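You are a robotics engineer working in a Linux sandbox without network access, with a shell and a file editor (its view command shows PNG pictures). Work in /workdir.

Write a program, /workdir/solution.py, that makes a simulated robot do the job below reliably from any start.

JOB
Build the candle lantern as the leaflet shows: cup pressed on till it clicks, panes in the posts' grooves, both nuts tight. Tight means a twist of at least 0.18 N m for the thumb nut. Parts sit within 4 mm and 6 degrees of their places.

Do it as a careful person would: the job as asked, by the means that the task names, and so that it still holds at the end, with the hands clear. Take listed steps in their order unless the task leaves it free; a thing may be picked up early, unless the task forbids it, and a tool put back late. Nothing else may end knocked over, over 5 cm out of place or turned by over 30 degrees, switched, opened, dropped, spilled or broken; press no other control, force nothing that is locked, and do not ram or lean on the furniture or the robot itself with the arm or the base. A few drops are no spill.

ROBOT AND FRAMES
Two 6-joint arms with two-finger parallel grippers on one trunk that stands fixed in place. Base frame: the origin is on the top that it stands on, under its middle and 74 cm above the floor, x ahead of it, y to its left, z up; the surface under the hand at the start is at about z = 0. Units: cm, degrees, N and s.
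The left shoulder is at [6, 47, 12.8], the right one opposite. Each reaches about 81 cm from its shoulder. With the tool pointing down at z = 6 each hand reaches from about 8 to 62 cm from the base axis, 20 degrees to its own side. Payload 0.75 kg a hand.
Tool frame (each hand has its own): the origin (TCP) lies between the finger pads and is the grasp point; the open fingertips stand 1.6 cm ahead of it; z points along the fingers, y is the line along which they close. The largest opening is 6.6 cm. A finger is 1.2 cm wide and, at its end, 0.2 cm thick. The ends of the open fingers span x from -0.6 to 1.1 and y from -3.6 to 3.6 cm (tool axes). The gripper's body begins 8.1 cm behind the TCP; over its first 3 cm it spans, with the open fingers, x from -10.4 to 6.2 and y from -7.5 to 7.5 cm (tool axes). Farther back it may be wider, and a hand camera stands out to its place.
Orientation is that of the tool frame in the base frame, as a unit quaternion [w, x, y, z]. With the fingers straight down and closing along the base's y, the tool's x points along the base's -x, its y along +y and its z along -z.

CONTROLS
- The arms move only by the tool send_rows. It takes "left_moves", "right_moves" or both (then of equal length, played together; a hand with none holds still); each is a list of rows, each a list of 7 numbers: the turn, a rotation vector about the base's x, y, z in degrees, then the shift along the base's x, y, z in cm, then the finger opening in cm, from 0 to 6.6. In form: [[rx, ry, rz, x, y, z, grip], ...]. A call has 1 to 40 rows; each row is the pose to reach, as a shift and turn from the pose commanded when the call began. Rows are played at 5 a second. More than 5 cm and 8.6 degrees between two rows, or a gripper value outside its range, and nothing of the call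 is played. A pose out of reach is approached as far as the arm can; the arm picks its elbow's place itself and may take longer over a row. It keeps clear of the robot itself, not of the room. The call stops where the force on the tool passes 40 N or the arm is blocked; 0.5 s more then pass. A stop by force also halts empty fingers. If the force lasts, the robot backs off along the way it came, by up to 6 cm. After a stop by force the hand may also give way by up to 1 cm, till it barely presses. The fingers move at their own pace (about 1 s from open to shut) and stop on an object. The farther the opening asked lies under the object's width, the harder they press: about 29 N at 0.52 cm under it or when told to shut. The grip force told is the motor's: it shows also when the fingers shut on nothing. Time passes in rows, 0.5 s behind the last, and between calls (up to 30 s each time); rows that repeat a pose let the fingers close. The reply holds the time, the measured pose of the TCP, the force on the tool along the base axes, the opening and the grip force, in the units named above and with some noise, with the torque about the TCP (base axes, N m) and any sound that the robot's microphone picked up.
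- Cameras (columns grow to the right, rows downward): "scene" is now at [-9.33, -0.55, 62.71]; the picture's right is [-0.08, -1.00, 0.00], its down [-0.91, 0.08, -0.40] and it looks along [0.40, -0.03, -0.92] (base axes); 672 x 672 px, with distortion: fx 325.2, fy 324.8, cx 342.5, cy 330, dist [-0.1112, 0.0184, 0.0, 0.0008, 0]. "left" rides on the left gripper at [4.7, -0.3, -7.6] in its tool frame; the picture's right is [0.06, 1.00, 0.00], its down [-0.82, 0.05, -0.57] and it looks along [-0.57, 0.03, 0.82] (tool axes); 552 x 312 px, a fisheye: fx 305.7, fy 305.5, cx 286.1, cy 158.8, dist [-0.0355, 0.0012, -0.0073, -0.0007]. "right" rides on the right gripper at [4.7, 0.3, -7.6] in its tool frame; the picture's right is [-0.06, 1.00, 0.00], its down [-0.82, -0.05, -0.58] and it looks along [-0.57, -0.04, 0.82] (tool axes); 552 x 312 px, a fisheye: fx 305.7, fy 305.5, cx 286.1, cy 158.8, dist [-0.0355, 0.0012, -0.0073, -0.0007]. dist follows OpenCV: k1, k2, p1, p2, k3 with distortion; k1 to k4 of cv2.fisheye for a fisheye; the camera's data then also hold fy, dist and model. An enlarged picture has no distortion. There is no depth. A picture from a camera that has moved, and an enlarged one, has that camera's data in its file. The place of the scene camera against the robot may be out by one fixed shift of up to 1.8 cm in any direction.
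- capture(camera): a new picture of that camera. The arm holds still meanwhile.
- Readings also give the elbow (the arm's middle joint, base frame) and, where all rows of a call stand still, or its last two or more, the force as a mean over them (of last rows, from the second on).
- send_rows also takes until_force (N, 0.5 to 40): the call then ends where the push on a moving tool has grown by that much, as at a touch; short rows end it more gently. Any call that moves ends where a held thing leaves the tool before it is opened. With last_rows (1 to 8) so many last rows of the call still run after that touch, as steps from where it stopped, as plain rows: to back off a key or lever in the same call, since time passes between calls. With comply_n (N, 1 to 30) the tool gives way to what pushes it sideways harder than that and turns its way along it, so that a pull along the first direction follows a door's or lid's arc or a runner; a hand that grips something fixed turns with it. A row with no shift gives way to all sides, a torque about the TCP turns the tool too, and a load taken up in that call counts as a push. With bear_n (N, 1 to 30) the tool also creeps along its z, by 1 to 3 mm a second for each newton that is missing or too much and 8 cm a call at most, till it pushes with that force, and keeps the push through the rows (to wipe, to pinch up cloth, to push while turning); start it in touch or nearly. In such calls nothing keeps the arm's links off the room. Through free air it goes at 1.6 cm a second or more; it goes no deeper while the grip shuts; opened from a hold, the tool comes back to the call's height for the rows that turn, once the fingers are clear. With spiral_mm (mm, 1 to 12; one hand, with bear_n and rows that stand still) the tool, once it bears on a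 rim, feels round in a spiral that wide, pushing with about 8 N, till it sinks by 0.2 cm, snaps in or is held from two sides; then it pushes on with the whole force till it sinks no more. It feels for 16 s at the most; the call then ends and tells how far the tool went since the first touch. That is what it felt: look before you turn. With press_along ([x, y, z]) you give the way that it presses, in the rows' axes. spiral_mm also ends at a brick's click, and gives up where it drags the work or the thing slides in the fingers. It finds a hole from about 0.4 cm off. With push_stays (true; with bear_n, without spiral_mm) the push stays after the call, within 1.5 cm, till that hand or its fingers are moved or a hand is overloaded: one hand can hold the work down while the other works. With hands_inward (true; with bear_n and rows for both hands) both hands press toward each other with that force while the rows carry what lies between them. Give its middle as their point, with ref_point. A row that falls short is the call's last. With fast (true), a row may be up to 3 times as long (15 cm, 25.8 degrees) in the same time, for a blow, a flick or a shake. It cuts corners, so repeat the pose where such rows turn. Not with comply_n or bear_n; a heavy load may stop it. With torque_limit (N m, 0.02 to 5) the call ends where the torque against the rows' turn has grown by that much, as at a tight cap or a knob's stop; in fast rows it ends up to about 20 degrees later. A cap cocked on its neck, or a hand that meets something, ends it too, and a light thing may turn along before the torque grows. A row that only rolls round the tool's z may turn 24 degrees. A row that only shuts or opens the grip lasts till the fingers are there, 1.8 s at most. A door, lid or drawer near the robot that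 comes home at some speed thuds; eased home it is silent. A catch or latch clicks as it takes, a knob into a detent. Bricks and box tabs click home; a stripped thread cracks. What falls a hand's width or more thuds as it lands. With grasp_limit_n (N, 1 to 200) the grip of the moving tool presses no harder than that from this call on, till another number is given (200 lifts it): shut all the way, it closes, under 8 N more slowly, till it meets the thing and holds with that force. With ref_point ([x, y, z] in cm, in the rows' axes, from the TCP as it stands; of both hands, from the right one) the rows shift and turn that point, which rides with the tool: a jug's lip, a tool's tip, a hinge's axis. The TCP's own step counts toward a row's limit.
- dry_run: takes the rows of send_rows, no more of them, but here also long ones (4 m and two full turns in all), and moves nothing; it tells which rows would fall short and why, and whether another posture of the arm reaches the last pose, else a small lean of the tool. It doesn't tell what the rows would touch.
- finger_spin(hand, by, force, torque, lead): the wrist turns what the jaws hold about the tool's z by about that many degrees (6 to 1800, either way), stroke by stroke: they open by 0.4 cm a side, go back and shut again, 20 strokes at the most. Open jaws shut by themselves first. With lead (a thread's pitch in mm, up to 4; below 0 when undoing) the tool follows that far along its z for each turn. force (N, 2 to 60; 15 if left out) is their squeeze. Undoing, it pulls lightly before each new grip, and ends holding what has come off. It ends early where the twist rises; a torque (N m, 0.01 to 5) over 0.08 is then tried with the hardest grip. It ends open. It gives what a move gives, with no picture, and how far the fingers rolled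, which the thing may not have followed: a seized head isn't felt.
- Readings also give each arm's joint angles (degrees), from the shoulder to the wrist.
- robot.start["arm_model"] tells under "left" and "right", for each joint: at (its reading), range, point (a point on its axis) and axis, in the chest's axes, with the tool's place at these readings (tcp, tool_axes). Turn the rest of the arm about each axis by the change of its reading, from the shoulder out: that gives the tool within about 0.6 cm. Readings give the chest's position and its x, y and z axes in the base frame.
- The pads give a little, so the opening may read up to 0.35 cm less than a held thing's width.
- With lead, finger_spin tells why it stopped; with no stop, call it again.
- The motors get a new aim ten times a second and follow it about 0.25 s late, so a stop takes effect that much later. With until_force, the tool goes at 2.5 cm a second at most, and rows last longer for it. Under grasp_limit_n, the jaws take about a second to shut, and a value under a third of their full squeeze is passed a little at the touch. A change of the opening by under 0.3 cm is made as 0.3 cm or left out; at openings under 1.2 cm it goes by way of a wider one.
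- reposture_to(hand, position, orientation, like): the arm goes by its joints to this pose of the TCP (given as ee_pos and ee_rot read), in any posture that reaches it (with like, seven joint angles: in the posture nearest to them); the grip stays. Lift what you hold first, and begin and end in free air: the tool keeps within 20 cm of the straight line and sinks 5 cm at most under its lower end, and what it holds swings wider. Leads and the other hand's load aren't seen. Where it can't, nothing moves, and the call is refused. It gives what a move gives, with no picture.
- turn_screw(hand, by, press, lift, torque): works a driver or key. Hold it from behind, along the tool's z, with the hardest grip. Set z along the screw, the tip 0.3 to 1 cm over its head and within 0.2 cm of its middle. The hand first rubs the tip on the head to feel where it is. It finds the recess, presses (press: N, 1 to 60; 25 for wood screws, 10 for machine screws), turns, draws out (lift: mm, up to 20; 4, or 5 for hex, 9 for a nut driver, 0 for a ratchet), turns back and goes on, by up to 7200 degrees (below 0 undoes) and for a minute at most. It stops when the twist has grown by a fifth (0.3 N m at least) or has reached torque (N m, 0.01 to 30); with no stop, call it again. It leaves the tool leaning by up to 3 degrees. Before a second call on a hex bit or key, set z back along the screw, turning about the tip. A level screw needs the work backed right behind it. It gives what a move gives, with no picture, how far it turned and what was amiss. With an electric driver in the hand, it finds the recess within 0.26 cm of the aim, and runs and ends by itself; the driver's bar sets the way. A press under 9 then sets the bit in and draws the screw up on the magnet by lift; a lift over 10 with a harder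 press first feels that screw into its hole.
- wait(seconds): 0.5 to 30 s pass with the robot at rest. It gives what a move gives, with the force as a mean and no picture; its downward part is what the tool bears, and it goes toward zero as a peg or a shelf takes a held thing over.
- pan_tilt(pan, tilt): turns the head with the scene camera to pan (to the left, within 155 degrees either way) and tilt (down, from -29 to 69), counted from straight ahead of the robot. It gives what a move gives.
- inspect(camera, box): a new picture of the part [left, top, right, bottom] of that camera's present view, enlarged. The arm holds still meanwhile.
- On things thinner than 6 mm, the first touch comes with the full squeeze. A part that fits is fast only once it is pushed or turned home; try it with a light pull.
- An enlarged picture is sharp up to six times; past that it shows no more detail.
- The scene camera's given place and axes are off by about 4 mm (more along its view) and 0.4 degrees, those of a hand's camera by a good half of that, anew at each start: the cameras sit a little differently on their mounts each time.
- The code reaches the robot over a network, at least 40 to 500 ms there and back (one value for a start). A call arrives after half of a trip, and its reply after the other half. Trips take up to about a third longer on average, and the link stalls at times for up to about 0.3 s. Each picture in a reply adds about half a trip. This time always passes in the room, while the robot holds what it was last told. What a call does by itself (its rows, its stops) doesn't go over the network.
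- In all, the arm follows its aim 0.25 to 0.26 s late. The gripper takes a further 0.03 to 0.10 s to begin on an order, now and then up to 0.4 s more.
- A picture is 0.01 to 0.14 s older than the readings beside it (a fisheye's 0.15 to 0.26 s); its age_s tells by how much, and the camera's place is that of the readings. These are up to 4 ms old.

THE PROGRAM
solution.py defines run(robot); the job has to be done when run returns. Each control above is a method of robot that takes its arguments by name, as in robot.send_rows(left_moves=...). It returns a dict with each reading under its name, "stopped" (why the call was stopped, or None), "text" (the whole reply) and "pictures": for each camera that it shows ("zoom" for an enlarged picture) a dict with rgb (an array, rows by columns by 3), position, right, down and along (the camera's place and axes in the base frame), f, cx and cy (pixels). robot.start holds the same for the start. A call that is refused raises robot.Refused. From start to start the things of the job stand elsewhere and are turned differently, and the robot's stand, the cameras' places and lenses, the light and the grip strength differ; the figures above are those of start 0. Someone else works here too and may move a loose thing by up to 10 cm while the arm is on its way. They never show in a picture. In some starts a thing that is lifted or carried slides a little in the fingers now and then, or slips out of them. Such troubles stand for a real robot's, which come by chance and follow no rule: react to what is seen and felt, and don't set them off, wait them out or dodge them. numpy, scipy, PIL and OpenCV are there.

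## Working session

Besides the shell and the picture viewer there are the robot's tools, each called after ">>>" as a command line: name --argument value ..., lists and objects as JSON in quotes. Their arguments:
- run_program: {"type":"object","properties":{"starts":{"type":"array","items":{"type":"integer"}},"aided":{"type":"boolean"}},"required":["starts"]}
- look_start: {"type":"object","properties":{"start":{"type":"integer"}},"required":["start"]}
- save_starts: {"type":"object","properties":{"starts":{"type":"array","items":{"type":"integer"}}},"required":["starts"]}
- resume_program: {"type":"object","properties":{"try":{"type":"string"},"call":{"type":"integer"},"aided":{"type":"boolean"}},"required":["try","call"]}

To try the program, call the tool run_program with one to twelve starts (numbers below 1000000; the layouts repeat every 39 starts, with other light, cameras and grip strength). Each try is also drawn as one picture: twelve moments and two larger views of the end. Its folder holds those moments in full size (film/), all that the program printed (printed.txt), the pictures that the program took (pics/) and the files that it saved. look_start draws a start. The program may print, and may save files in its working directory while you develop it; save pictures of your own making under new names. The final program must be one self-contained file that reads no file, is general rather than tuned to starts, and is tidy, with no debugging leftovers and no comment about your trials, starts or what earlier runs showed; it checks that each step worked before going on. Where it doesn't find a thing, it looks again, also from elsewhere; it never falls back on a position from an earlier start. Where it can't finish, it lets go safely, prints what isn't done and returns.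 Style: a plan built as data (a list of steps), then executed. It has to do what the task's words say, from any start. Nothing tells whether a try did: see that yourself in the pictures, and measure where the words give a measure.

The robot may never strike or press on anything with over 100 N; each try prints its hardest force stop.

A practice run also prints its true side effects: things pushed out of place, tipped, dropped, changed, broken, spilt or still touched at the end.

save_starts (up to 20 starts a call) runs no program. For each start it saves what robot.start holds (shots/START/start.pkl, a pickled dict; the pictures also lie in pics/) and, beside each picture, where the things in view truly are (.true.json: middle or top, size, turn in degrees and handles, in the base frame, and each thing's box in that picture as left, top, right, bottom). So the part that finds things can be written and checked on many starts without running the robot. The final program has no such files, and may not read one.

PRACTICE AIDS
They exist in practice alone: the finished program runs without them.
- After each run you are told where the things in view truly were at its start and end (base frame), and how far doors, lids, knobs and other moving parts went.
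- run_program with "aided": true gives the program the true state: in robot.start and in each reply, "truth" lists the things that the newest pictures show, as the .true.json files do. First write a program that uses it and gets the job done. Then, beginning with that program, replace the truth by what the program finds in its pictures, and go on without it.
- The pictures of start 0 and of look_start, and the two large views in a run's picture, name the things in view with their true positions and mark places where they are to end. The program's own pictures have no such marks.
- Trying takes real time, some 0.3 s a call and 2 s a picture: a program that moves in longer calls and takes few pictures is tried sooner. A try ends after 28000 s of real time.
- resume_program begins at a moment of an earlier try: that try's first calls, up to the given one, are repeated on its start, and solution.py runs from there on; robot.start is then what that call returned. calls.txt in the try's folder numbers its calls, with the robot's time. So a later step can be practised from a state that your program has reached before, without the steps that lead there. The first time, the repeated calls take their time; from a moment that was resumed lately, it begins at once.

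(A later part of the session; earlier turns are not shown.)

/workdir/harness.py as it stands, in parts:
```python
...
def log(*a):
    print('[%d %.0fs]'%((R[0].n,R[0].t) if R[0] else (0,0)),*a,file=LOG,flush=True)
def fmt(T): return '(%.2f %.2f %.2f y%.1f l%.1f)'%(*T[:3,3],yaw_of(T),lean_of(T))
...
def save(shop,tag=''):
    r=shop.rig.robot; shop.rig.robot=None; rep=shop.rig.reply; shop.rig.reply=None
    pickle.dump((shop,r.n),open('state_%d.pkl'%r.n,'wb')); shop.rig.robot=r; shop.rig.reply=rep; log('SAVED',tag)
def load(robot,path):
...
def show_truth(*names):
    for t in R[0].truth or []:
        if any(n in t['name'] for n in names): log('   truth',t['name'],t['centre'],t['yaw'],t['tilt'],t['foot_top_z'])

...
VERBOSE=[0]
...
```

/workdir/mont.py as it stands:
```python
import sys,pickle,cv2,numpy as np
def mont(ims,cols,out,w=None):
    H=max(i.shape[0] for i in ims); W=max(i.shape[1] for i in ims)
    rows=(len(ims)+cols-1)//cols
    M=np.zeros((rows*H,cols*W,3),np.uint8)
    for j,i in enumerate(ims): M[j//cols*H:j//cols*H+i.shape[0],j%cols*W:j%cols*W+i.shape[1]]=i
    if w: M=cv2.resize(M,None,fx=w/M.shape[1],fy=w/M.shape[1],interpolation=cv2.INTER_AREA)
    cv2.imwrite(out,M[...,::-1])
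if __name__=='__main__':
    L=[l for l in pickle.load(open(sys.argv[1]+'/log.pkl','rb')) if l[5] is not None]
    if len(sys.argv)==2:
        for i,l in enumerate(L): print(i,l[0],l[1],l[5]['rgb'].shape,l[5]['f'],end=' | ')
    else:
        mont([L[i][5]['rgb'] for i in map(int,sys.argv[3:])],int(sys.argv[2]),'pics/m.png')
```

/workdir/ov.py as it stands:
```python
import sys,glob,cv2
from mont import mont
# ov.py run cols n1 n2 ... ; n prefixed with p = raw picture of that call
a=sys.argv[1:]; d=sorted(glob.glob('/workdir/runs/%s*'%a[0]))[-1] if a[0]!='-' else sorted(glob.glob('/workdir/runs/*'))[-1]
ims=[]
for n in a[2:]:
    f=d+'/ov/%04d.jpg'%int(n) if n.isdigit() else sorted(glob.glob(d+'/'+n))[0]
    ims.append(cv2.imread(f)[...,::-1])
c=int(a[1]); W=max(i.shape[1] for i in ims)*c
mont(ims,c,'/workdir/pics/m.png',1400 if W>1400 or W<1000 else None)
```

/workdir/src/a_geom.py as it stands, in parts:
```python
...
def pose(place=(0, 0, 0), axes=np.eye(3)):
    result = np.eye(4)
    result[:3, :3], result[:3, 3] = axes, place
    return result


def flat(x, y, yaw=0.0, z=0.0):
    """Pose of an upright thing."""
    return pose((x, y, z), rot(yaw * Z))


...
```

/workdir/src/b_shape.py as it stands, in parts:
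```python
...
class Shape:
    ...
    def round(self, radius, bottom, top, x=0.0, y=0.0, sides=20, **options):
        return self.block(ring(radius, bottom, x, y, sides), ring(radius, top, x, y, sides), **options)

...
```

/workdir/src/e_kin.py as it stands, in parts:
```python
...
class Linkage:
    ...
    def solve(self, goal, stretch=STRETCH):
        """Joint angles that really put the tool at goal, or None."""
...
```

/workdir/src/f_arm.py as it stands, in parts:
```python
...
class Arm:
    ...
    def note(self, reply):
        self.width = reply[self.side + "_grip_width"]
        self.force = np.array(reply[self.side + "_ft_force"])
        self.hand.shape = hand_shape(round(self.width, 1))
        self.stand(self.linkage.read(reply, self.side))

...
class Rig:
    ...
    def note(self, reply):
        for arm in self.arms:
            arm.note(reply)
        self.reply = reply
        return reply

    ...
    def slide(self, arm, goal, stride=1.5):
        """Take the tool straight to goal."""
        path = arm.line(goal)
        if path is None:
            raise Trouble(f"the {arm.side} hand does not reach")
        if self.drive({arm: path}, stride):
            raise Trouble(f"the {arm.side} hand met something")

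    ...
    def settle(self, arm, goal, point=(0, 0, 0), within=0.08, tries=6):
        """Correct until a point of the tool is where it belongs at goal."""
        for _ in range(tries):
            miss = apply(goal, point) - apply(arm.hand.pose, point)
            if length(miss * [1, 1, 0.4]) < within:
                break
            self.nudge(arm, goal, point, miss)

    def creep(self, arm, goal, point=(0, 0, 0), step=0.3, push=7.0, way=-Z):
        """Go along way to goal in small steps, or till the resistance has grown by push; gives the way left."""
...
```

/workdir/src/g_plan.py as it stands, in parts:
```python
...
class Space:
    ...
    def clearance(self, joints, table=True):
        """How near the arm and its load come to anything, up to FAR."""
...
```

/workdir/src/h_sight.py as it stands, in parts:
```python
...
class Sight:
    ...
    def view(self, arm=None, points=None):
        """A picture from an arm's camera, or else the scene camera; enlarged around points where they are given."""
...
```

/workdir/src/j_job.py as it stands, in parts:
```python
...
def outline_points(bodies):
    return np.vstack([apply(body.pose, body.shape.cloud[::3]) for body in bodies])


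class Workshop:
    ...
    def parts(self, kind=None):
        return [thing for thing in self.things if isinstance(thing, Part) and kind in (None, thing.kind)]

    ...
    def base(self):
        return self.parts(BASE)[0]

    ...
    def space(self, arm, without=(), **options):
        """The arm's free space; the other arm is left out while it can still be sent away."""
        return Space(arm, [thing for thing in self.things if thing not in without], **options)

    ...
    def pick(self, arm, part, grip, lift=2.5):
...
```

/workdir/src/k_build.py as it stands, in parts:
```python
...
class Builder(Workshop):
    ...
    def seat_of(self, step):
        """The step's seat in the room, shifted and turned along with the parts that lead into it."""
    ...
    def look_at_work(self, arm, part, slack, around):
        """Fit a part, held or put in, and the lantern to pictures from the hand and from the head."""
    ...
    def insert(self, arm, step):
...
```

```bash
cd /workdir; cut -c1-170 $(ls -d runs/* | tail -1)/log.txt | grep -v "truth glass" | head -150; tail -5 $(ls -d runs/* | tail -1)/printed.txt
```

```text
[416 0s] WAY pane 2 right 3.2977760912403116
[418 614s] look r OK pane 0.85/65 pane rack 0.48/78 | hand [-0.   -0.    0.    0.    0.   -0.01] | pane [-0.    0.01  0.01 -0.72 -0.13  0.08] | pane rack [ 0.03  0.02 -0.
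[421 617s] look r OK pane 0.90/77 pane rack 0.48/77 | hand [-0.    0.01  0.01 -0.03 -0.01 -0.01] | pane [-0.    0.    0.01 -0.1  -0.14 -0.06] | pane rack [-0.   -0.01 -0.
[429 632s] look r OK pane 0.80/181 base 0.83/357 candle 0.77/66 post 0.71/203 post 0.81/170 pane 0.94/78 post 0.72/250 post 0.71/213 cup 0.68/102 | hand [-0.01 -0.02 -0.0
[432 635s] look r OK pane 0.83/178 base 0.82/364 candle 0.78/67 post 0.68/206 post 0.79/172 pane 0.94/80 post 0.73/258 post 0.72/210 cup 0.66/107 | hand [-0.01 -0.01 -0. 
[435 640s] entry 14.5 -0.014822442744719666 [-0.01 -0.03 14.04  0.31  0.17  0.01]
[439 643s] look r OK pane 0.80/174 base 0.83/377 candle 0.79/70 post 0.67/219 post 0.81/179 pane 0.93/83 post 0.73/275 post 0.71/222 cup 0.66/114 | hand [ 0.    0.    0.0
[441 647s] entry 13.0 -0.010852386904746325 [ 0.03 -0.1  12.54 -0.03  0.09  0.28]
[460 673s] seated 0.029623233922734138 [ 0.02  0.1   0.03  0.31 -0.22  0.3 ]
[464 678s] look r OK pane 0.87/135 base 0.84/390 candle 0.77/86 post 0.55/157 post 0.79/261 pane 0.94/81 post 0.71/278 post 0.78/328 cup 0.68/142 | hand [-0.   -0.01  0.0
[464 678s] DONE pane 2 [-0.06  0.04  0.05  0.11 -0.11  0.27]
[464 678s]    truth lantern base [18.9, -6.0, 9.5] -149.0 0 [0.0, 19.0]
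[464 678s] SAVED 
[464 678s] WAY pane 3 right 1.4964221123518806
[466 684s] look r OK pane 0.85/62 pane rack 0.72/75 | hand [ 0.01 -0.   -0.02  0.03  0.03  0.01] | pane [-0.    0.01  0.01 -0.52 -0.16  0.  ] | pane rack [-0.01  0.01  0.
[468 687s] look r OK pane 0.89/75 pane rack 0.71/69 | hand [ 0.01 -0.01 -0.    0.04  0.01  0.  ] | pane [-0.    0.    0.01 -0.02 -0.19  0.09] | pane rack [-0.    0.   -0.
[478 704s] look r OK pane 0.81/187 base 0.70/302 candle 0.64/68 post 0.55/356 pane 0.80/131 post 0.77/202 pane 0.93/144 post 0.66/159 post 0.65/241 cup 0.62/126 | hand [ 
[482 708s] look r OK pane 0.82/183 base 0.70/306 candle 0.69/68 post 0.57/355 pane 0.79/135 post 0.80/196 pane 0.93/141 post 0.66/158 post 0.66/241 cup 0.63/121 | hand [ 
[487 716s] entry 14.5 -0.08900286823044112 [ 0.03  0.01 13.96 -0.21 -0.07 -0.15]
[490 717s] look r OK pane 0.80/181 base 0.72/301 candle 0.63/73 post 0.45/377 pane 0.71/107 post 0.78/214 pane 0.92/149 post 0.67/165 post 0.66/247 cup 0.64/130 | hand [-
[493 723s] entry 13.0 -0.07542341030363708 [ 0.04 -0.04 12.47 -0.27 -0.17 -0.06]
[513 750s] seated 0.05099894882089162 [-0.09  0.16  0.05  0.27  0.35 -0.02]
[517 755s] look r OK pane 0.86/137 base 0.83/221 candle 0.69/84 post 0.44/225 pane 0.68/44 post 0.75/289 pane 0.91/164 post 0.69/175 post 0.60/212 cup 0.65/144 | hand [-0
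[517 755s] DONE pane 3 [-0.05  0.06  0.07  0.04 -0.08 -0.05]
[517 755s]    truth lantern base [18.9, -6.0, 9.5] -149.0 0 [0.0, 19.0]
[517 755s] SAVED 
[517 755s] WAY pane 4 right 3.2518653876121433
[519 760s] look r OK pane 0.89/63 pane rack 0.79/76 | hand [ 0.   -0.   -0.04 -0.03  0.03  0.  ] | pane [-0.   -0.01  0.01  0.59 -0.16  0.1 ] | pane rack [ 0.   -0.01  0.
[523 765s] look r OK pane 0.86/75 pane rack 0.77/68 | hand [ 0.01 -0.    0.01  0.02 -0.01  0.01] | pane [-0.   -0.    0.01  0.02 -0.03 -0.05] | pane rack [-0.01  0.   -0.
[531 779s] look r OK pane 0.81/201 base 0.78/320 candle 0.65/70 post 0.42/153 pane 0.87/74 post 0.73/215 pane 0.81/90 post 0.62/225 post 0.64/303 pane 0.88/152 cup 0.58/1
[536 785s] look r OK pane 0.80/200 base 0.78/319 candle 0.62/71 post 0.46/142 pane 0.86/79 post 0.73/215 pane 0.78/84 post 0.61/222 post 0.65/317 pane 0.88/144 cup 0.61/1
[540 792s] entry 14.5 -0.0685618155478025 [ 0.12 -0.05 13.98  0.05 -0.23 -0.06]
[543 793s] look r OK pane 0.83/177 base 0.79/311 candle 0.66/73 post 0.38/108 pane 0.88/82 post 0.70/215 pane 0.66/58 post 0.61/218 post 0.66/301 pane 0.87/136 cup 0.58/1
[545 797s] entry 13.0 0.06942108423869975 [ 0.14 -0.02 12.62 -0.03 -0.58  0.06]
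[566 826s] seated 0.06256502725417834 [ 0.06  0.24  0.06  0.67  0.01 -0.01]
[570 830s] look r OK pane 0.89/133 base 0.82/348 candle 0.74/41 post 0.75/82 pane 0.87/70 post 0.57/86 pane 0.83/36 post 0.70/298 post 0.65/146 pane 0.84/48 cup 0.63/113 
[570 830s] DONE pane 4 [-0.08  0.15  0.01  0.22  0.07  0.15]
[570 830s]    truth lantern base [18.9, -6.0, 9.5] -149.0 0 [0.0, 19.0]
[570 830s] SAVED 
[570 830s] WAY top frame left 1.4101217746997357
[573 840s] look l OK frame 0.93/196 | hand [ 0.01 -0.   -0.05 -0.06 -0.05  0.  ] | frame [-0.03 -0.05  0.    0.    0.    0.01] 0.1s
[575 842s] look l OK frame 0.92/212 | hand [ 0.   -0.01 -0.   -0.05  0.    0.  ] | frame [-0.    0.01  0.    0.   -0.   -0.03] 0.1s
[577 845s]    nudge [ 0.05 -0.02 -0.4 ] gone [ 0.04  0.08 -0.48] miss [ 0.02 -0.1  -0.28] [ 0.38 -0.13 -0.13] F [-0.2  0.1  3.4]
[578 846s]    nudge [ 0.01 -0.08 -0.28] gone [ 0.04 -0.16 -0.21] miss [-0.02  0.06 -0.07] [ 0.77  0.2  -0.12] F [ 1.7 -0.9  3.8]
[583 857s] look l OK frame 0.83/306 base 0.85/163 candle 0.60/11 post 0.00/0 pane 0.62/6 post 0.50/85 pane 0.92/37 post 0.76/83 pane 0.90/9 post 0.66/104 pane 0.87/22 cup
[586 860s] look l OK frame 0.83/306 base 0.84/163 candle 0.53/14 post 0.00/0 pane 0.68/5 post 0.52/75 pane 0.92/38 post 0.77/76 pane 0.87/9 post 0.68/95 pane 0.85/22 cup 
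[587 862s]    nudge [-0.08  0.24 -0.3 ] gone [-0.11  0.27 -0.16] miss [ 0.01  0.03 -0.32] [-0.41 -0.05  0.16] F [  5.6 -21.7   5.5]
[588 863s]    nudge [ 0.01  0.02 -0.3 ] gone [-0.04  0.04 -0.35] miss [ 0.05 -0.01  0.03] [-0.52 -0.18  0.18] F [  4.9 -21.    4.8]
[588 863s] entry 3.8000000000000007 -0.02889089357717367 [-0.05  0.01  3.32  0.52  0.18 -0.18]
[589 865s]    nudge [ 0.04 -0.01 -0.4 ] gone [-0.03  0.01 -0.45] miss [ 0.08 -0.02 -0.87] [-0.17 -0.18  0.12] F [  5.9 -21.1   3.6]
[590 866s]    nudge [ 0.06 -0.01 -0.4 ] gone [ 0.02  0.01 -0.42] miss [ 0.06 -0.02 -0.45] [-0.27 -0.21  0.17] F [  5.2 -21.4   4.1]
[591 867s]    nudge [ 0.05 -0.02 -0.4 ] gone [ 0.01 -0.06 -0.47] miss [0.05 0.04 0.02] [-0.26 -0.2   0.1 ] F [  4.8 -19.1   3.8]
[593 867s] look l OK frame 0.82/305 base 0.80/162 candle 0.60/24 post 0.00/0 pane 0.00/0 post 0.47/69 pane 0.95/24 post 0.79/60 pane 0.91/7 post 0.63/74 pane 0.86/23 cup 
[594 870s]    nudge [-0.02  0.09 -0.3 ] gone [-0.09  0.1  -0.24] miss [ 0.07  0.01 -0.74] [-0.41 -0.27  0.2 ] F [  4.3 -20.9   3.4]
[595 871s]    nudge [ 0.06  0.   -0.3 ] gone [ 0.03  0.04 -0.45] miss [ 0.04 -0.03 -0.29] [-0.54 -0.3   0.24] F [  5.2 -21.2   2.7]
[596 872s]    nudge [ 0.03 -0.02 -0.29] gone [ 0.02 -0.05 -0.25] miss [ 0.02  0.02 -0.04] [-0.   -0.13  0.07] F [  5.4 -20.4   2.8]
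[596 872s] entry 1.5 0.04328636580943268 [-0.02 -0.02  1.09  0.    0.13 -0.07]
[597 874s]    nudge [ 0.02  0.01 -0.59] gone [-0.04  0.01 -0.49] miss [ 0.06  0.01 -0.1 ] [ 0.06 -0.08  0.11] F [  5.3 -20.6   2.4]
[598 875s]    nudge [ 0.05  0.01 -0.15] gone [ 0.01 -0.04 -0.11] miss [0.05 0.05 0.  ] [0.15 0.04 0.03] F [ 1.7 -8.1  0.2]
[599 877s]    nudge [ 0.04  0.04 -0.2 ] gone [-0.   -0.   -0.08] miss [ 0.05  0.05 -1.01] [ 0.18 -0.05  0.14] F [  4.1 -19.3   2.7]
[600 878s]    nudge [ 0.   0.  -0.2] gone [ 0.02  0.01 -0.25] miss [ 0.03  0.04 -0.76] [ 0.16 -0.16  0.01] F [  2.9 -13.5   2.8]
[601 879s]    nudge [ 0.03  0.03 -0.2 ] gone [-0.05  0.02 -0.2 ] miss [ 0.08  0.02 -0.57] [ 0.12 -0.08  0.18] F [  5.  -20.6   2.3]
[602 881s]    nudge [ 0.06  0.01 -0.2 ] gone [ 0.01 -0.01  0.01] miss [ 0.07  0.03 -0.58] [0.58 0.06 0.11] F [  4.1 -16.5   7.8]
[603 882s]    nudge [ 0.   0.  -0.2] gone [ 0.   -0.02 -0.01] miss [ 0.07  0.04 -0.57] [0.36 0.   0.19] F [-3.6 11.3 -3.9]
[604 883s]    nudge [ 0.   0.  -0.2] gone [ 0.01 -0.01  0.03] miss [ 0.06  0.05 -0.59] [0.78 0.02 0.07] F [ 1.1 -3.2  0.7]
[604 883s] seated -0.0054924280585136875 [-0.06 -0.05 -0.01 -0.78 -0.02 -0.07]
[608 887s] look l OK frame 0.86/354 base 0.77/201 candle 0.63/35 post 0.00/0 pane 0.00/0 post 0.46/53 pane 0.94/9 post 0.77/53 pane 0.86/9 post 0.64/62 pane 0.89/26 cup 0
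[608 887s] DONE top frame [ 0.03 -0.08 -0.01 -0.22 -0.13 -0.06]
[608 887s]    truth lantern base [18.9, -6.0, 9.5] -149.0 0 [0.0, 19.0]
[608 887s]    truth top frame [18.9, -6.1, 16.0] 31.0 0 [15.2, 16.8]
[608 887s] SAVED 
[608 887s] WAY hood right 0.8127464595014009
[611 897s] look r OK hood 0.82/187 | hand [-0.   -0.   -0.02  0.01 -0.1  -0.  ] | hood [ 0.05  0.03  0.   -0.    0.    0.37] 0.1s
[613 899s] look r OK hood 0.85/208 | hand [-0.   -0.   -0.01 -0.03 -0.06  0.  ] | hood [ 0.    0.01  0.    0.    0.   -0.02] 0.1s
[615 902s]    nudge [-0.   -0.06 -0.4 ] gone [ 0.03 -0.03 -0.39] miss [-0.03 -0.05 -0.35] [ 0.1   0.02 -0.06] F [0.6 0.6 3.9]
[616 904s]    nudge [-0.02 -0.04 -0.35] gone [-0.07 -0.1  -0.44] miss [0.05 0.05 0.09] [ 0.16 -0.06 -0.06] F [-2.1 -1.7  2. ]
[621 911s] look r OK hood 0.79/387 base 0.85/162 candle 0.00/0 post 0.00/0 pane 0.00/0 post 0.00/0 pane 0.00/0 post 0.78/52 pane 0.00/0 post 0.74/77 pane 0.89/26 frame 0.
[624 913s] look r OK hood 0.81/388 base 0.85/162 candle 0.00/0 post 0.00/0 pane 0.00/0 post 0.00/0 pane 0.00/0 post 0.77/52 pane 0.00/0 post 0.74/76 pane 0.89/26 frame 0.
[625 915s]    nudge [-0.19 -0.07 -0.3 ] gone [-0.26 -0.08 -0.28] miss [ 0.02  0.   -0.67] [-0.    0.34 -0.01] F [ 4.8 12.2  3.3]
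[626 917s]    nudge [ 0.01  0.   -0.3 ] gone [-0.   -0.07 -0.2 ] miss [ 0.02  0.07 -0.47] [ 0.03  0.07 -0.02] F [2.1 8.3 3.3]
[627 918s]    nudge [ 0.02  0.06 -0.3 ] gone [ 0.03  0.17 -0.41] miss [-0.01 -0.09 -0.06] [-0.15 -0.04 -0.02] F [-0.3 -0.7  2.8]
[627 918s] entry 0.8 0.06294597495741172 [0.01 0.09 0.41 0.15 0.04 0.02]
[628 919s]    nudge [-0.01 -0.08 -0.2 ] gone [ 0.05  0.03 -0.1 ] miss [-0.05 -0.12 -0.91] [-0.23  0.03 -0.04] F [ 3.  12.9  3.2]
[629 921s]    nudge [-0.04 -0.1  -0.2 ] gone [-0.03 -0.11 -0.22] miss [-0.02 -0.01 -0.69] [-0.24  0.04 -0.04] F [ 4.2 13.2  2.9]
[630 922s]    nudge [-0.02 -0.01 -0.2 ] gone [-0.    0.01 -0.  ] miss [-0.02 -0.02 -0.69] [-0.32 -0.02 -0.04] F [3.7 7.1 2.8]
[631 924s]    nudge [-0.  -0.  -0.2] gone [ 0.01  0.01 -0.02] miss [-0.03 -0.03 -0.67] [-0.5   0.03 -0.04] F [3.2 9.7 8.4]
[632 925s]    nudge [-0.  -0.  -0.2] gone [-0. -0. -0.] miss [-0.03 -0.03 -0.67] [-0.51  0.03 -0.04] F [1.9 5.1 9.7]
[632 925s] seated 0.06821701650853884 [ 0.03  0.03  0.07  0.51 -0.03  0.04]
[636 929s] look r OK hood 0.87/465 base 0.83/171 candle 0.00/0 post 0.00/0 pane 0.00/0 post 0.00/0 pane 0.00/0 post 0.76/53 pane 0.00/0 post 0.74/77 pane 0.90/26 frame 0.
[636 929s] DONE hood [-0.01 -0.02  0.03 -0.13 -0.11 -0.01]
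[636 929s]    truth lantern base [18.9, -6.0, 9.5] -149.0 0 [0.0, 19.0]
[636 929s]    truth copper hood [18.9, -6.1, 18.8] 121.0 0 [16.0, 21.6]
[636 929s] SAVED 
[636 929s] WAY strap right 1.2882499476751053
[638 934s] look r OK strap 0.90/59 | hand [-0.   -0.   -0.01  0.    0.02  0.  ] | strap [ 0.07  0.05  0.    0.   -0.   -0.27] 0.1s
[640 938s]    nudge [0.08 0.13 0.23] gone [0.25 0.22 0.45] miss [-0.17 -0.09 -0.22] [-0.29 -0.1  -0.41] F [ 1.7 -0.5 -5.4]
[641 939s]    nudge [-0.17 -0.09 -0.22] gone [-0.06 -0.09 -0.09] miss [-0.11  0.   -0.13] [-0.3   0.24 -0.01] F [ 4.9  0.8 -0.8]
[642 939s] look r OK strap 0.97/58 | hand [-0.    0.    0.02 -0.01  0.    0.  ] | strap [ 0.   -0.01 -0.    0.   -0.   -0.02] 0.1s
[644 942s]    nudge [ 0.08  0.04 -0.4 ] gone [ 0.09  0.01 -0.41] miss [ 0.01  0.04 -0.22] [ 0.19 -0.4  -0.06] F [1.5 0.6 3.8]
[645 944s]    nudge [ 0.    0.03 -0.22] gone [ 0.01  0.14 -0.24] miss [-0.   -0.1   0.02] [ 0.18 -0.24  0.01] F [ 0.4 -0.5  4.5]
[646 945s]    nudge [-0.   -0.1   0.02] gone [-0.09 -0.15  0.13] miss [ 0.09  0.05 -0.11] [ 0.18 -0.25  0.17] F [ 4.1  0.2 -3.4]
[647 946s]    nudge [ 0.09  0.05 -0.11] gone [ 0.02 -0.01 -0.16] miss [0.07 0.06 0.05] [ 0.26 -0.65  0.01] F [-6.3 -0.9 -0.7]
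[652 954s] look r OK strap 0.64/263 base 0.84/146 candle 0.00/0 post 0.00/0 pane 0.00/0 post 0.00/0 pane 0.00/0 post 0.75/51 pane 0.00/0 post 0.73/72 pane 0.90/24 frame 0
[655 957s] look r OK strap 0.65/275 base 0.84/151 candle 0.00/0 post 0.00/0 pane 0.00/0 post 0.00/0 pane 0.00/0 post 0.75/51 pane 0.00/0 post 0.73/72 pane 0.90/24 frame 0
[656 959s]    nudge [-0.26  0.09 -0.3 ] gone [-0.24  0.05 -0.26] miss [-0.08  0.07 -0.43] [0.44 0.15 0.42] F [ 4.3 13.6  5.7]
[657 961s]    nudge [-0.06  0.05 -0.3 ] gone [-0.02  0.09 -0.36] miss [-0.06 -0.03 -0.07] [0.37 0.13 0.28] F [ 4.2 14.6  5. ]
[657 961s] entry 2.2000000000000006 0.07012575809250876 [ 0.06  0.03  1.82 -0.37 -0.13 -0.28]
[658 962s]    nudge [-0.05 -0.02 -0.8 ] gone [-0.07 -0.05 -0.84] miss [ 0.01  0.03 -0.48] [0.49 0.07 0.15] F [ 5.2 14.2  4.4]
[659 963s]    nudge [ 0.01  0.02 -0.48] gone [ 0.04  0.06 -0.46] miss [-0.03 -0.04 -0.02] [0.5  0.07 0.03] F [ 4.8 13.   3.7]
[660 965s]    nudge [-0.02 -0.03 -0.2 ] gone [-0.08 -0.06 -0.29] miss [ 0.05  0.02 -0.83] [0.04 0.04 0.01] F [ 4.2 13.9  3.7]
[661 966s]    nudge [ 0.04  0.02 -0.2 ] gone [ 0.05  0.06 -0.24] miss [ 0.   -0.04 -0.59] [-0.    0.13  0.1 ] F [2.9 9.2 4.6]
[662 967s]    nudge [ 0.   -0.03 -0.2 ] gone [ 0.01  0.   -0.  ] miss [-0.   -0.04 -0.59] [-0.11  0.11  0.1 ] F [ 4.6 13.7  5.3]
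[663 969s]    nudge [-0.  -0.  -0.2] gone [ 0.02  0.01 -0.01] miss [-0.02 -0.05 -0.58] [-0.36  0.15  0.1 ] F [ 3.6 12.4  5.2]
[664 970s]    nudge [-0.  -0.  -0.2] gone [0.05 0.03 0.01] miss [-0.07 -0.08 -0.58] [-0.81  0.29  0.1 ] F [ 2.  12.3  7.2]
[664 970s] seated -0.01940719702520466 [ 0.07  0.08 -0.02  0.81 -0.29 -0.1 ]
[668 974s] look r OK strap 0.71/342 base 0.81/175 candle 0.00/0 post 0.00/0 pane 0.00/0 post 0.00/0 pane 0.00/0 post 0.76/53 pane 0.00/0 post 0.74/77 pane 0.90/26 frame 0
[668 974s] DONE strap [-0.11 -0.11  0.02 -0.03 -0.1   0.34]
[668 974s]    truth lantern base [18.9, -6.0, 9.5] -149.0 0 [0.0, 19.0]
[668 974s]    truth strap handle [18.8, -6.1, 20.6] -149.0 0 [16.8, 24.5]
[668 974s] SAVED 
```

View /workdir/runs/027_start5/film.png

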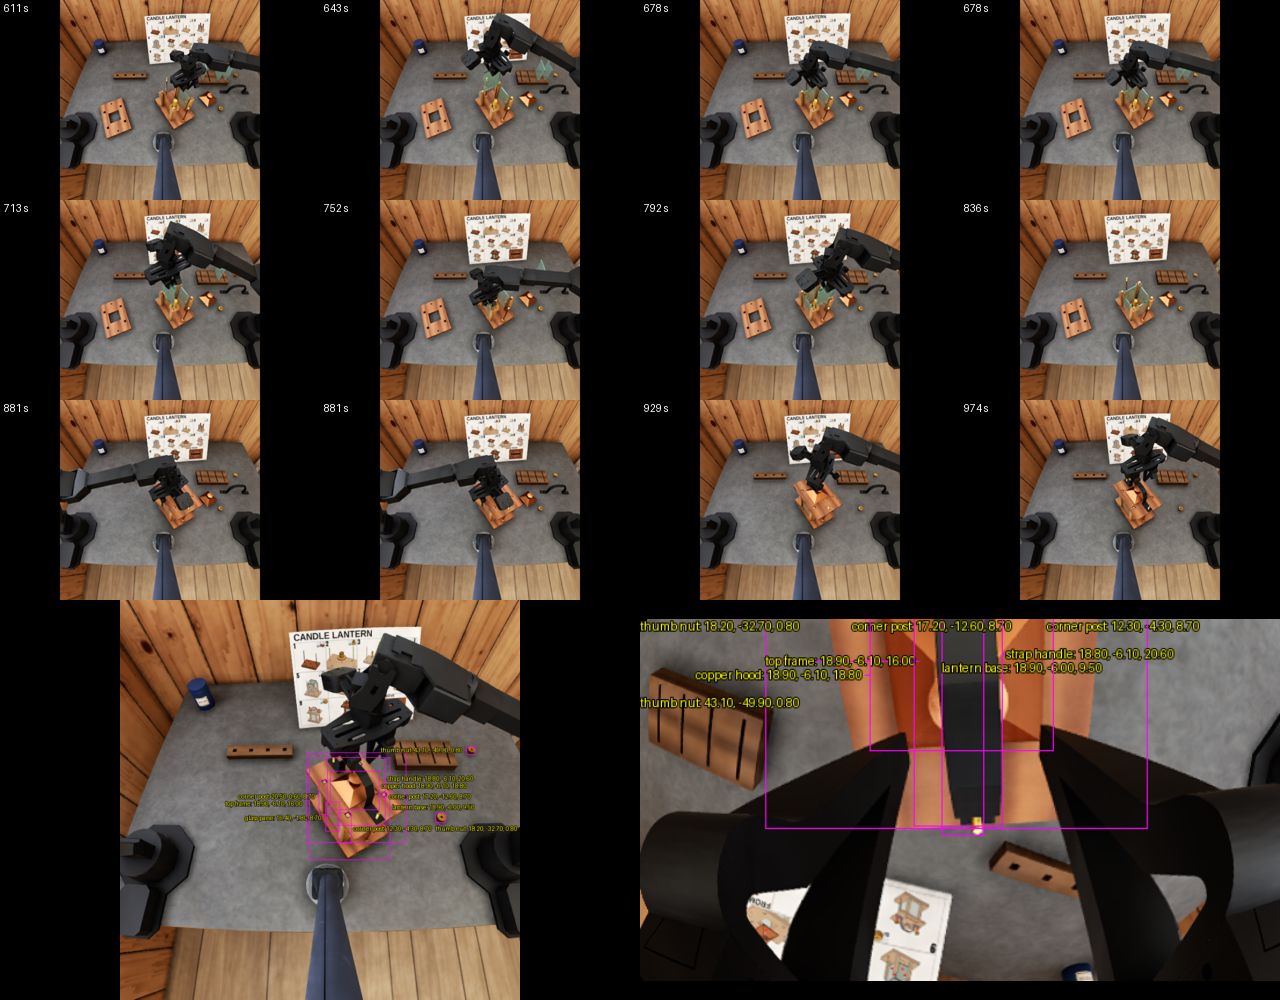

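```bash
cd /workdir
cat > t16.py <<'EOF'
import numpy as np,sys,glob
np.set_printoptions(precision=2,suppress=True,linewidth=180)
D=np.vstack([np.loadtxt(f) for f in sys.argv[1:]])
n,side=D[:,0],D[:,1]; q0,goal,way,lead,short,half=[D[:,2+6*k:8+6*k] for k in range(6)]
small=np.abs(goal-q0).max(1)<3
print('short sd small',short[small].std(0),'big',short[~small].std(0))
print('half last',half[side==1][-1],half[side==0][-1])
m=(n>=int(440))&(n<475)
for j in (0,1,2,3,4):
    print('joint',j); print(' d   ',(goal-q0)[m,j]);print(' gone',(goal-q0-short)[m,j]); print(' e   ',(lead+short)[m,j])
EOF
python t16.py runs/027_start5/play.txt
```

```text
short sd small [0.08 0.17 0.3  0.11 0.25 0.13] big [0.39 0.53 0.46 0.65 0.47 0.46]
half last [0.21 0.73 0.35 0.17 0.2  0.23] [0.11 0.94 0.5  0.16 0.16 0.16]
joint 0
 d    [  0.06   0.01   0.06   0.07   0.04   0.09   0.09   0.05   0.03  -0.     0.01   0.    -0.06  -0.12  -0.04  -0.04  -0.03  -0.    -0.01  -0.06  -0.07   0.     0.01 -56.48   0.34
  -0.01   0.14   0.07  -0.13   0.01   0.  ]
 gone [  0.08  -0.     0.05   0.12  -0.06   0.07   0.05  -0.04   0.01  -0.03   0.01   0.08  -0.02  -0.01  -0.04  -0.01  -0.05   0.01  -0.01  -0.05   0.02  -0.11   0.03 -56.23   0.35
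  -0.08   0.07   0.24  -0.18  -0.11  -0.03]
 e    [ 0.3   0.22  0.32  0.26  0.33  0.34  0.37  0.43  0.36  0.31  0.33  0.22  0.12  0.02  0.1   0.07  0.14  0.17  0.17  0.04 -0.06  0.29  0.19 -0.21  0.06 -0.02  0.15 -0.03 -0.18
  0.06 -0.03]
joint 1
 d    [  0.    -0.33  -0.28  -0.05  -0.21  -0.36  -0.1   -0.14  -0.26   0.02   0.03   0.21   0.17   0.22   0.14   0.44   0.19   0.25   0.08   0.1    0.04   0.    -1.35 -21.67   1.82
   1.63   0.28   0.28   0.24   0.22   0.  ]
 gone [  0.06  -0.46  -0.48  -0.21  -0.02  -0.46  -0.4   -0.04  -0.09  -0.    -0.04   0.02   0.03   0.39   0.06   0.33   0.29   0.22  -0.02  -0.01  -0.15  -0.01  -1.31 -22.66   2.09
   1.74   0.17   0.11   0.22   0.24   0.07]
 e    [-1.14 -1.71 -1.56 -1.35 -1.72 -1.57 -1.3  -1.51 -1.65 -0.63 -0.49  0.06  0.16 -0.05  0.1   0.17  0.03  0.1   0.18  0.24  0.15 -0.58 -1.4  -0.4   0.8   0.71  0.83  0.96  0.9
  0.87  0.15]
joint 2
 d    [ 0.59  1.12  2.01  1.64  1.88  2.11  1.69  1.75  1.94  1.5   1.49  1.21  1.27  1.18  1.32  0.86  1.25  0.25  0.27  0.23  0.32  0.   -7.71 28.3   3.62  5.27  0.47  0.47 -0.3
 -0.53  0.  ]
 gone [ 0.77  1.44  2.28  2.07  1.53  2.08  2.26  1.11  1.95  1.81  2.11  1.28  0.91  0.84  1.08  0.92  1.27  0.27  0.64  0.34  0.24  0.1  -7.6  28.51  3.54  5.31  0.27  0.83 -0.04
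 -0.47 -0.1 ]
 e    [ 0.51  0.28  0.14 -0.21  0.28  0.2  -0.38  0.45  0.22 -0.08 -0.59 -0.45 -0.06  0.16  0.26  0.11  0.12  0.1  -0.26 -0.18 -0.04 -0.44 -0.67 -0.41 -0.33 -0.38 -0.18 -0.62 -1.18
 -1.19 -0.75]
joint 3
 d    [-0.   -0.   -0.    0.    0.    0.    0.    0.    0.    0.    0.    0.    0.    0.15 -0.    0.   -0.    0.    0.    0.    0.    0.    0.   -0.18  0.39 -0.4  -0.01 -0.01  0.
  0.    0.  ]
 gone [-0.04 -0.11 -0.1  -0.15 -0.02 -0.11 -0.02  0.1   0.04  0.    0.   -0.01 -0.05  0.05  0.04 -0.02  0.02  0.    0.11  0.1  -0.15  0.01  0.11 -1.18  0.7  -0.62  0.02 -0.04  0.09
  0.09  0.01]
 e    [-0.81 -0.74 -0.74 -0.69 -0.82 -0.73 -0.82 -0.94 -0.88 -0.84 -0.84 -0.83 -0.79 -0.56 -0.79 -0.73 -0.77 -0.76 -0.87 -0.85 -0.6  -0.77 -0.86  0.06  0.05  0.11  0.12  0.18  0.07
  0.07  0.15]
joint 4
 d    [-0.59 -0.79 -1.73 -1.58 -1.67 -1.75 -1.59 -1.61 -1.67 -1.52 -1.51 -1.42 -1.44 -1.13 -1.46 -1.29 -1.44 -0.5  -0.34 -0.33 -0.36  0.    9.06 -6.64 -4.4  -7.33 -0.75 -0.75  0.06
  0.31  0.  ]
 gone [-0.88 -0.86 -1.68 -1.92 -1.51 -1.61 -2.13 -1.2  -1.62 -1.83 -2.01 -1.43 -1.29 -0.79 -0.91 -1.47 -1.32 -0.54 -0.73 -0.48 -0.38  0.02  9.03 -6.92 -4.36 -7.4  -0.46 -0.9   0.15
  0.07  0.04]
 e    [-0.44 -0.5  -0.59 -0.23 -0.51 -0.59 -0.01 -0.6  -0.52 -0.18  0.21  0.05 -0.11 -0.4  -0.82 -0.44 -0.63 -0.54 -0.18 -0.23 -0.29 -0.12  0.15 -0.01 -0.06  0.02 -0.27 -0.01  0.27
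  0.52  0.16]
```

```bash
cd /workdir && cat > solution.py <<'EOF'
import sys; sys.path.insert(0,'/workdir')
from harness import *
def run(robot):
    shop=load(robot,'027_start5/state_668.pkl'); rig=shop.rig; S=shop.sight; VERBOSE[0]=1; self=shop
    step=shop.plan[13]
    ways = [(*way, part) for part in self.parts(step.kind) for way in self.ways(part, [self.base.pose @ step.seat], step.entries[0] + 1.2)[:1]]
    cost, arm, grip, goal, part = min(ways, key=lambda way: way[0])
    step.turn = inv(self.base.pose @ step.seat) @ goal
    log(cost,arm.side,fmt(inv(shop.base.pose)@goal@grip))
    sp=shop.space(arm,[part],opening=3.35)
    log([(a,round(sp.clearance(arm.linkage.solve(goal@flat(0,0,a)@grip),False),2)) for a in range(-90,91,15)])
    self.pick(arm, part, grip)
    def tool(height, shift=np.zeros(3)): return self.seat_of(step) @ pose(shift + height * Z) @ inv(part.local)
    def look(slack): self.look_at_work(arm, part, slack, np.vstack([outline_points([part]), outline_points([shop.plan[10].part])]))
    self.go(arm, arm.linkage.solve(tool(step.entries[0] + 1.2))); look(1.0)
    rig.slide(arm, tool(step.entries[0] + 0.6), 0.5); look(0.4); show_truth('nut')
    rig.settle(arm,tool(step.entries[0] + 0.4),part.local[:3,3],0.06)
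    save(shop,'over')
    left=rig.creep(arm,tool(0),part.local[:3,3],0.25); log(left); look(0.4); show_truth('nut')
    save(shop,'on')
    r=rig.note(rig.robot.finger_spin(hand=arm.side,by=180,force=15,torque=0.25,lead=1.5)); log(r['text'],arm.joints)
    S.view(arm); S.view(None,outline_points([part])); show_truth('nut','base')
EOF
```

```text
(no output)
```

>>> resume_program --try "027_start5" --call 668 --aided true

```text
start 5: the program ran to its end; ended at 1092 s after 37 calls; force stops 0; side effects: none; picture: runs/028_start5/film.png
truly, at the start (base frame, cm): lantern base middle [31.1, -0.7, 9.5], turned -163.0 degrees; beeswax candle middle [14.0, -1.1, 3.5], turned 154.0 degrees; corner post middle [42.5, 30.4, 8.5], turned -90.0 degrees; glass pane middle [40.5, -24.4, 7.0], turned 0.0 degrees; corner post middle [42.5, 24.8, 8.5], turned 0.0 degrees; glass pane middle [40.5, -29.4, 7.0], turned 0.0 degrees; corner post middle [42.5, 19.2, 8.5], turned -90.0 degrees; glass pane middle [40.5, -34.6, 7.0], turned 0.0 degrees; corner post middle [42.5, 13.6, 8.5], turned 180.0 degrees; glass pane middle [40.5, -39.4, 7.0], turned 0.0 degrees; top frame middle [13.7, 26.9, 0.8], turned -157.0 degrees; copper hood middle [24.9, -26.6, 2.8], turned 123.0 degrees; strap handle middle [29.8, -45.3, 3.8], turned -92.0 degrees; candle cup middle [12.7, -19.2, 1.7], turned 74.0 degrees; thumb nut middle [24.4, -13.4, 0.8], turned 17.0 degrees; thumb nut middle [43.1, -49.9, 0.8], turned 27.0 degrees
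truly, at the end (base frame, cm): lantern base middle [20.2, -5.2, 9.5], turned -149.0 degrees; beeswax candle middle [20.2, -5.2, 7.1], turned -163.0 degrees; corner post middle [26.8, -6.8, 8.7], turned 121.0 degrees; glass pane middle [24.2, -2.8, 8.7], turned 122.0 degrees; corner post middle [18.6, -11.8, 8.7], turned 32.0 degrees; glass pane middle [22.7, -9.3, 8.7], turned 31.0 degrees; corner post middle [13.5, -3.6, 8.7], turned -58.0 degrees; glass pane middle [16.1, -7.7, 8.7], turned 122.0 degrees; corner post middle [21.7, 1.4, 8.7], turned -150.0 degrees; glass pane middle [17.7, -1.0, 8.7], turned 31.0 degrees; top frame middle [20.2, -5.3, 16.0], turned 32.0 degrees; copper hood middle [20.2, -5.3, 18.8], turned 122.0 degrees; strap handle middle [20.2, -5.1, 20.7], turned -148.0 degrees; candle cup middle [20.2, -5.2, 3.9], turned 76.0 degrees; thumb nut middle [12.9, -9.7, 18.5], turned -126.0 degrees; thumb nut middle [43.1, -49.9, 0.8], turned 27.0 degrees
```

```bash
cd /workdir; cut -c1-270 $(ls -d runs/* | tail -1)/log.txt | grep -v "truth glass" | head -150; tail -5 $(ls -d runs/* | tail -1)/printed.txt
```

```text
[668 0s] 1.87989433812397 right (8.26 -0.06 19.10 y15.0 l180.0)
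[668 0s] [(-90, np.float64(-0.38)), (-75, np.float64(-0.34)), (-60, np.float64(0.29)), (-45, np.float64(0.42)), (-30, np.float64(0.42)), (-15, np.float64(0.48)), (0, np.float64(0.42)), (15, np.float64(0.42)), (30, np.float64(0.28)), (45, np.float64(-0.27)), (60, np.floa
[670 978s] look r OK nut 0.83/65 | hand [ 0.    0.    0.02 -0.    0.01  0.  ] | nut [-0.03 -0.01 -0.    0.   -0.   -0.  ] 0.1s
[672 982s]    nudge [0.12 0.11 0.3 ] gone [0.22 0.21 0.5 ] miss [-0.1 -0.1 -0.2] [ 0.47 -0.34  0.36] F [ 0.4  0.9 -8.1]
[673 983s]    nudge [-0.1 -0.1 -0.2] gone [-0.    0.03 -0.04] miss [-0.1  -0.13 -0.16] [0.03 0.09 0.26] F [ 4.4  4.6 -0.2]
[674 984s]    nudge [-0.1  -0.13 -0.16] gone [-0.11 -0.11 -0.14] miss [ 0.01 -0.02 -0.02] [0.05 0.08 0.14] F [ 5.2  4.4 -0.4]
[675 984s] look r OK nut 0.85/76 | hand [-0.01 -0.01  0.01  0.    0.    0.  ] | nut [ 0.02  0.02 -0.   -0.    0.   -0.  ] 0.2s
[677 988s]    nudge [ 0.11  0.06 -0.4 ] gone [ 0.12  0.06 -0.49] miss [ 0.02  0.02 -0.21] [ 0.11 -0.38 -0.14] F [-0.1 -0.1  4.4]
[678 989s]    nudge [ 0.01  0.01 -0.21] gone [ 0.1   0.03 -0.24] miss [-0.08 -0.02  0.03] [-0.02 -0.47  0.2 ] F [ 1.  -0.1  4.4]
[683 996s] look r OK nut 0.84/76 base 0.81/167 candle 0.00/0 post 0.00/0 pane 0.00/0 post 0.00/0 pane 0.00/0 post 0.74/56 pane 0.00/0 post 0.70/80 pane 0.86/27 frame 0.82/324 hood 0.87/187 strap 0.76/146 cup 0.00/0 | hand [-0.01  0.01 -0.01 -0.13 -0.01  0.03] | nut [ 0.
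[686 999s] look r OK nut 0.81/76 base 0.83/171 candle 0.00/0 post 0.00/0 pane 0.00/0 post 0.00/0 pane 0.00/0 post 0.74/56 pane 0.00/0 post 0.70/80 pane 0.87/27 frame 0.87/319 hood 0.89/201 strap 0.72/175 cup 0.00/0 | hand [-0.01  0.    0.01 -0.01 -0.02  0.01] | nut [-0.
[686 999s]    truth thumb nut [11.7, -10.2, 20.3] 1.0 0 [19.5, 21.1]
[686 999s]    truth thumb nut [43.1, -49.9, 0.8] 27.0 0 [0.0, 1.6]
[687 1002s]    nudge [-0.16 -0.13 -0.06] gone [-0.02 -0.06 -0.04] miss [-0.13 -0.06 -0.02] [ 0.25 -0.25  0.19] F [ 2.  10.7  1.6]
[688 1003s]    nudge [-0.13 -0.06 -0.02] gone [-0.01 -0.01  0.  ] miss [-0.12 -0.05 -0.02] [ 0.25 -0.25  0.18] F [2.3 9.6 1.9]
[689 1004s]    nudge [-0.12 -0.05 -0.02] gone [-0.01 -0.02  0.  ] miss [-0.11 -0.03 -0.02] [ 0.26 -0.25  0.18] F [ 1.4 10.1  1.1]
[690 1006s]    nudge [-0.11 -0.03 -0.02] gone [-0.12 -0.02  0.  ] miss [ 0.01 -0.01 -0.02] [ 0.26 -0.25  0.19] F [ 2.1 10.6  2.4]
[690 1006s] SAVED over
[691 1007s]    nudge [ 0.   -0.01 -0.25] gone [-0.01  0.01 -0.34] miss [ 0.02 -0.02 -2.03] [ 0.25 -0.26  0.18] F [ 1.4  4.6 -0.1]
[692 1008s]    nudge [ 0.01 -0.02 -0.25] gone [ 0.01 -0.03 -0.32] miss [ 0.01  0.01 -1.71] [ 0.16 -0.3   0.22] F [ 1.2 10.6  2.8]
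[693 1010s]    nudge [ 0.01  0.01 -0.25] gone [-0.02  0.   -0.25] miss [ 0.03  0.01 -1.46] [ 0.11 -0.43  0.06] F [1.2 3.8 3. ]
[694 1011s]    nudge [ 0.02  0.01 -0.25] gone [ 0.01 -0.01 -0.39] miss [ 0.02  0.02 -1.07] [ 0.09 -0.44  0.06] F [-0.1 -1.4 -1.9]
[695 1012s]    nudge [ 0.02  0.01 -0.25] gone [-0.    0.   -0.03] miss [ 0.02  0.02 -1.04] [ 0.1  -0.44  0.06] F [0.6 0.  3.5]
[696 1014s]    nudge [ 0.    0.   -0.25] gone [ 0.    0.01 -0.22] miss [ 0.02  0.01 -0.82] [-0.03 -0.4   0.05] F [0.9 2.9 3.5]
[697 1015s]    nudge [ 0.02  0.01 -0.25] gone [ 0.04 -0.04 -0.21] miss [-0.02  0.05 -0.61] [ 0.08 -0.37  0.13] F [0.2 2.  6. ]
[698 1017s]    nudge [-0.02  0.04 -0.25] gone [ 0. -0. -0.] miss [-0.02  0.05 -0.61] [ 0.08 -0.37  0.03] F [ 0.2 -3.1  8.5]
[699 1018s]    nudge [-0.    0.   -0.25] gone [-0.    0.01 -0.  ] miss [-0.02  0.04 -0.61] [-0.3  -0.39  0.04] F [ 0.8 -0.2  9.6]
[700 1019s]    nudge [-0.    0.   -0.25] gone [ 0.    0.   -0.01] miss [-0.02  0.04 -0.59] [-0.71 -0.33  0.03] F [ 0.7  5.1 14.3]
[700 1019s] 0.5942322512462646
[702 1019s] look r OK nut 0.82/76 base 0.83/186 candle 0.00/0 post 0.00/0 pane 0.00/0 post 0.00/0 pane 0.00/0 post 0.70/56 pane 0.00/0 post 0.73/81 pane 0.89/27 frame 0.84/292 hood 0.87/204 strap 0.65/127 cup 0.00/0 | hand [-0.01  0.02  0.   -0.02 -0.02 -0.03] | nut [ 0
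[702 1019s]    truth thumb nut [11.6, -10.4, 18.5] 1.0 0 [17.7, 19.3]
[702 1019s]    truth thumb nut [43.1, -49.9, 0.8] 27.0 0 [0.0, 1.6]
[702 1019s] SAVED on
[703 1092s] EXTRA ['fingers rolled: 123.0', 'strokes: 5']
[703 1092s] t: 1091.8
left_ee_pos: [26.55, 47.25, 38.75]
left_ee_rot: [0.016, -0.004, 1.0, 0.01]
left_ft_force: [0.4, 0.1, 0.0]
left_mean force: [0.06, -0.06, 0.23]
left_moment: [0.0, 0.01, -0.01]
left_grip_width: 5.85
left_grip_force: 0.1
left_joint angles: [0.3, -21.7, 0.0, 79.9, -1.3, 120.0, 0.1]
left_elbow: [0.39, 47.01, 42.92]
right_ee_pos: [12.41, -10.08, 19.78]
right_ee_rot: [-0.011, 0.742, 0.67, -0.006]
right_ft_force: [0.4, -6.2, -1.9]
right_mean force: [-0.54, -5.08, -1.64]
right_moment: [0.29, -0.1, 0.02]
right_grip_width: 6.58
right_grip_force: 0.2
right_joint angles: [79.4, 2.9, 0.0, 92.3, 1.5, 84.4, 175.0]
right_elbow: [7.4, -39.6, 42.49]
chest position: [0.0, 0.02, 12.8]
chest axes: [[1.0, 0.0, 0.0], [0.0, 1.0, 0.0], [0.0, 0.0, 1.0]]
head pan, tilt: [0.1, 62.0]
fingers rolled: 123.0
strokes: 5 [ 79.38   2.93  92.27   1.44  84.55 175.07]
[705 1092s]    truth lantern base [20.2, -5.2, 9.5] -149.0 0 [0.0, 19.0]
[705 1092s]    truth thumb nut [12.9, -9.7, 18.5] -126.0 0 [17.7, 19.3]
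[705 1092s]    truth thumb nut [43.1, -49.9, 0.8] 27.0 0 [0.0, 1.6]
```

```bash
cd /workdir
ls runs/028_start5/pics | tail -8; python ov.py 028 2 702 'pics/*7??_right.png' >/dev/null; python - <<'EOF'
import glob,cv2
from mont import mont
f=sorted(glob.glob('runs/028_start5/pics/*.png'))[-4:]
mont([cv2.imread(x)[...,::-1] for x in f],2,'pics/m.png')
EOF
```

```text
767_right.json
767_right.png
768_zoom.json
768_zoom.png
771_right.json
771_right.png
772_zoom.json
772_zoom.png
```

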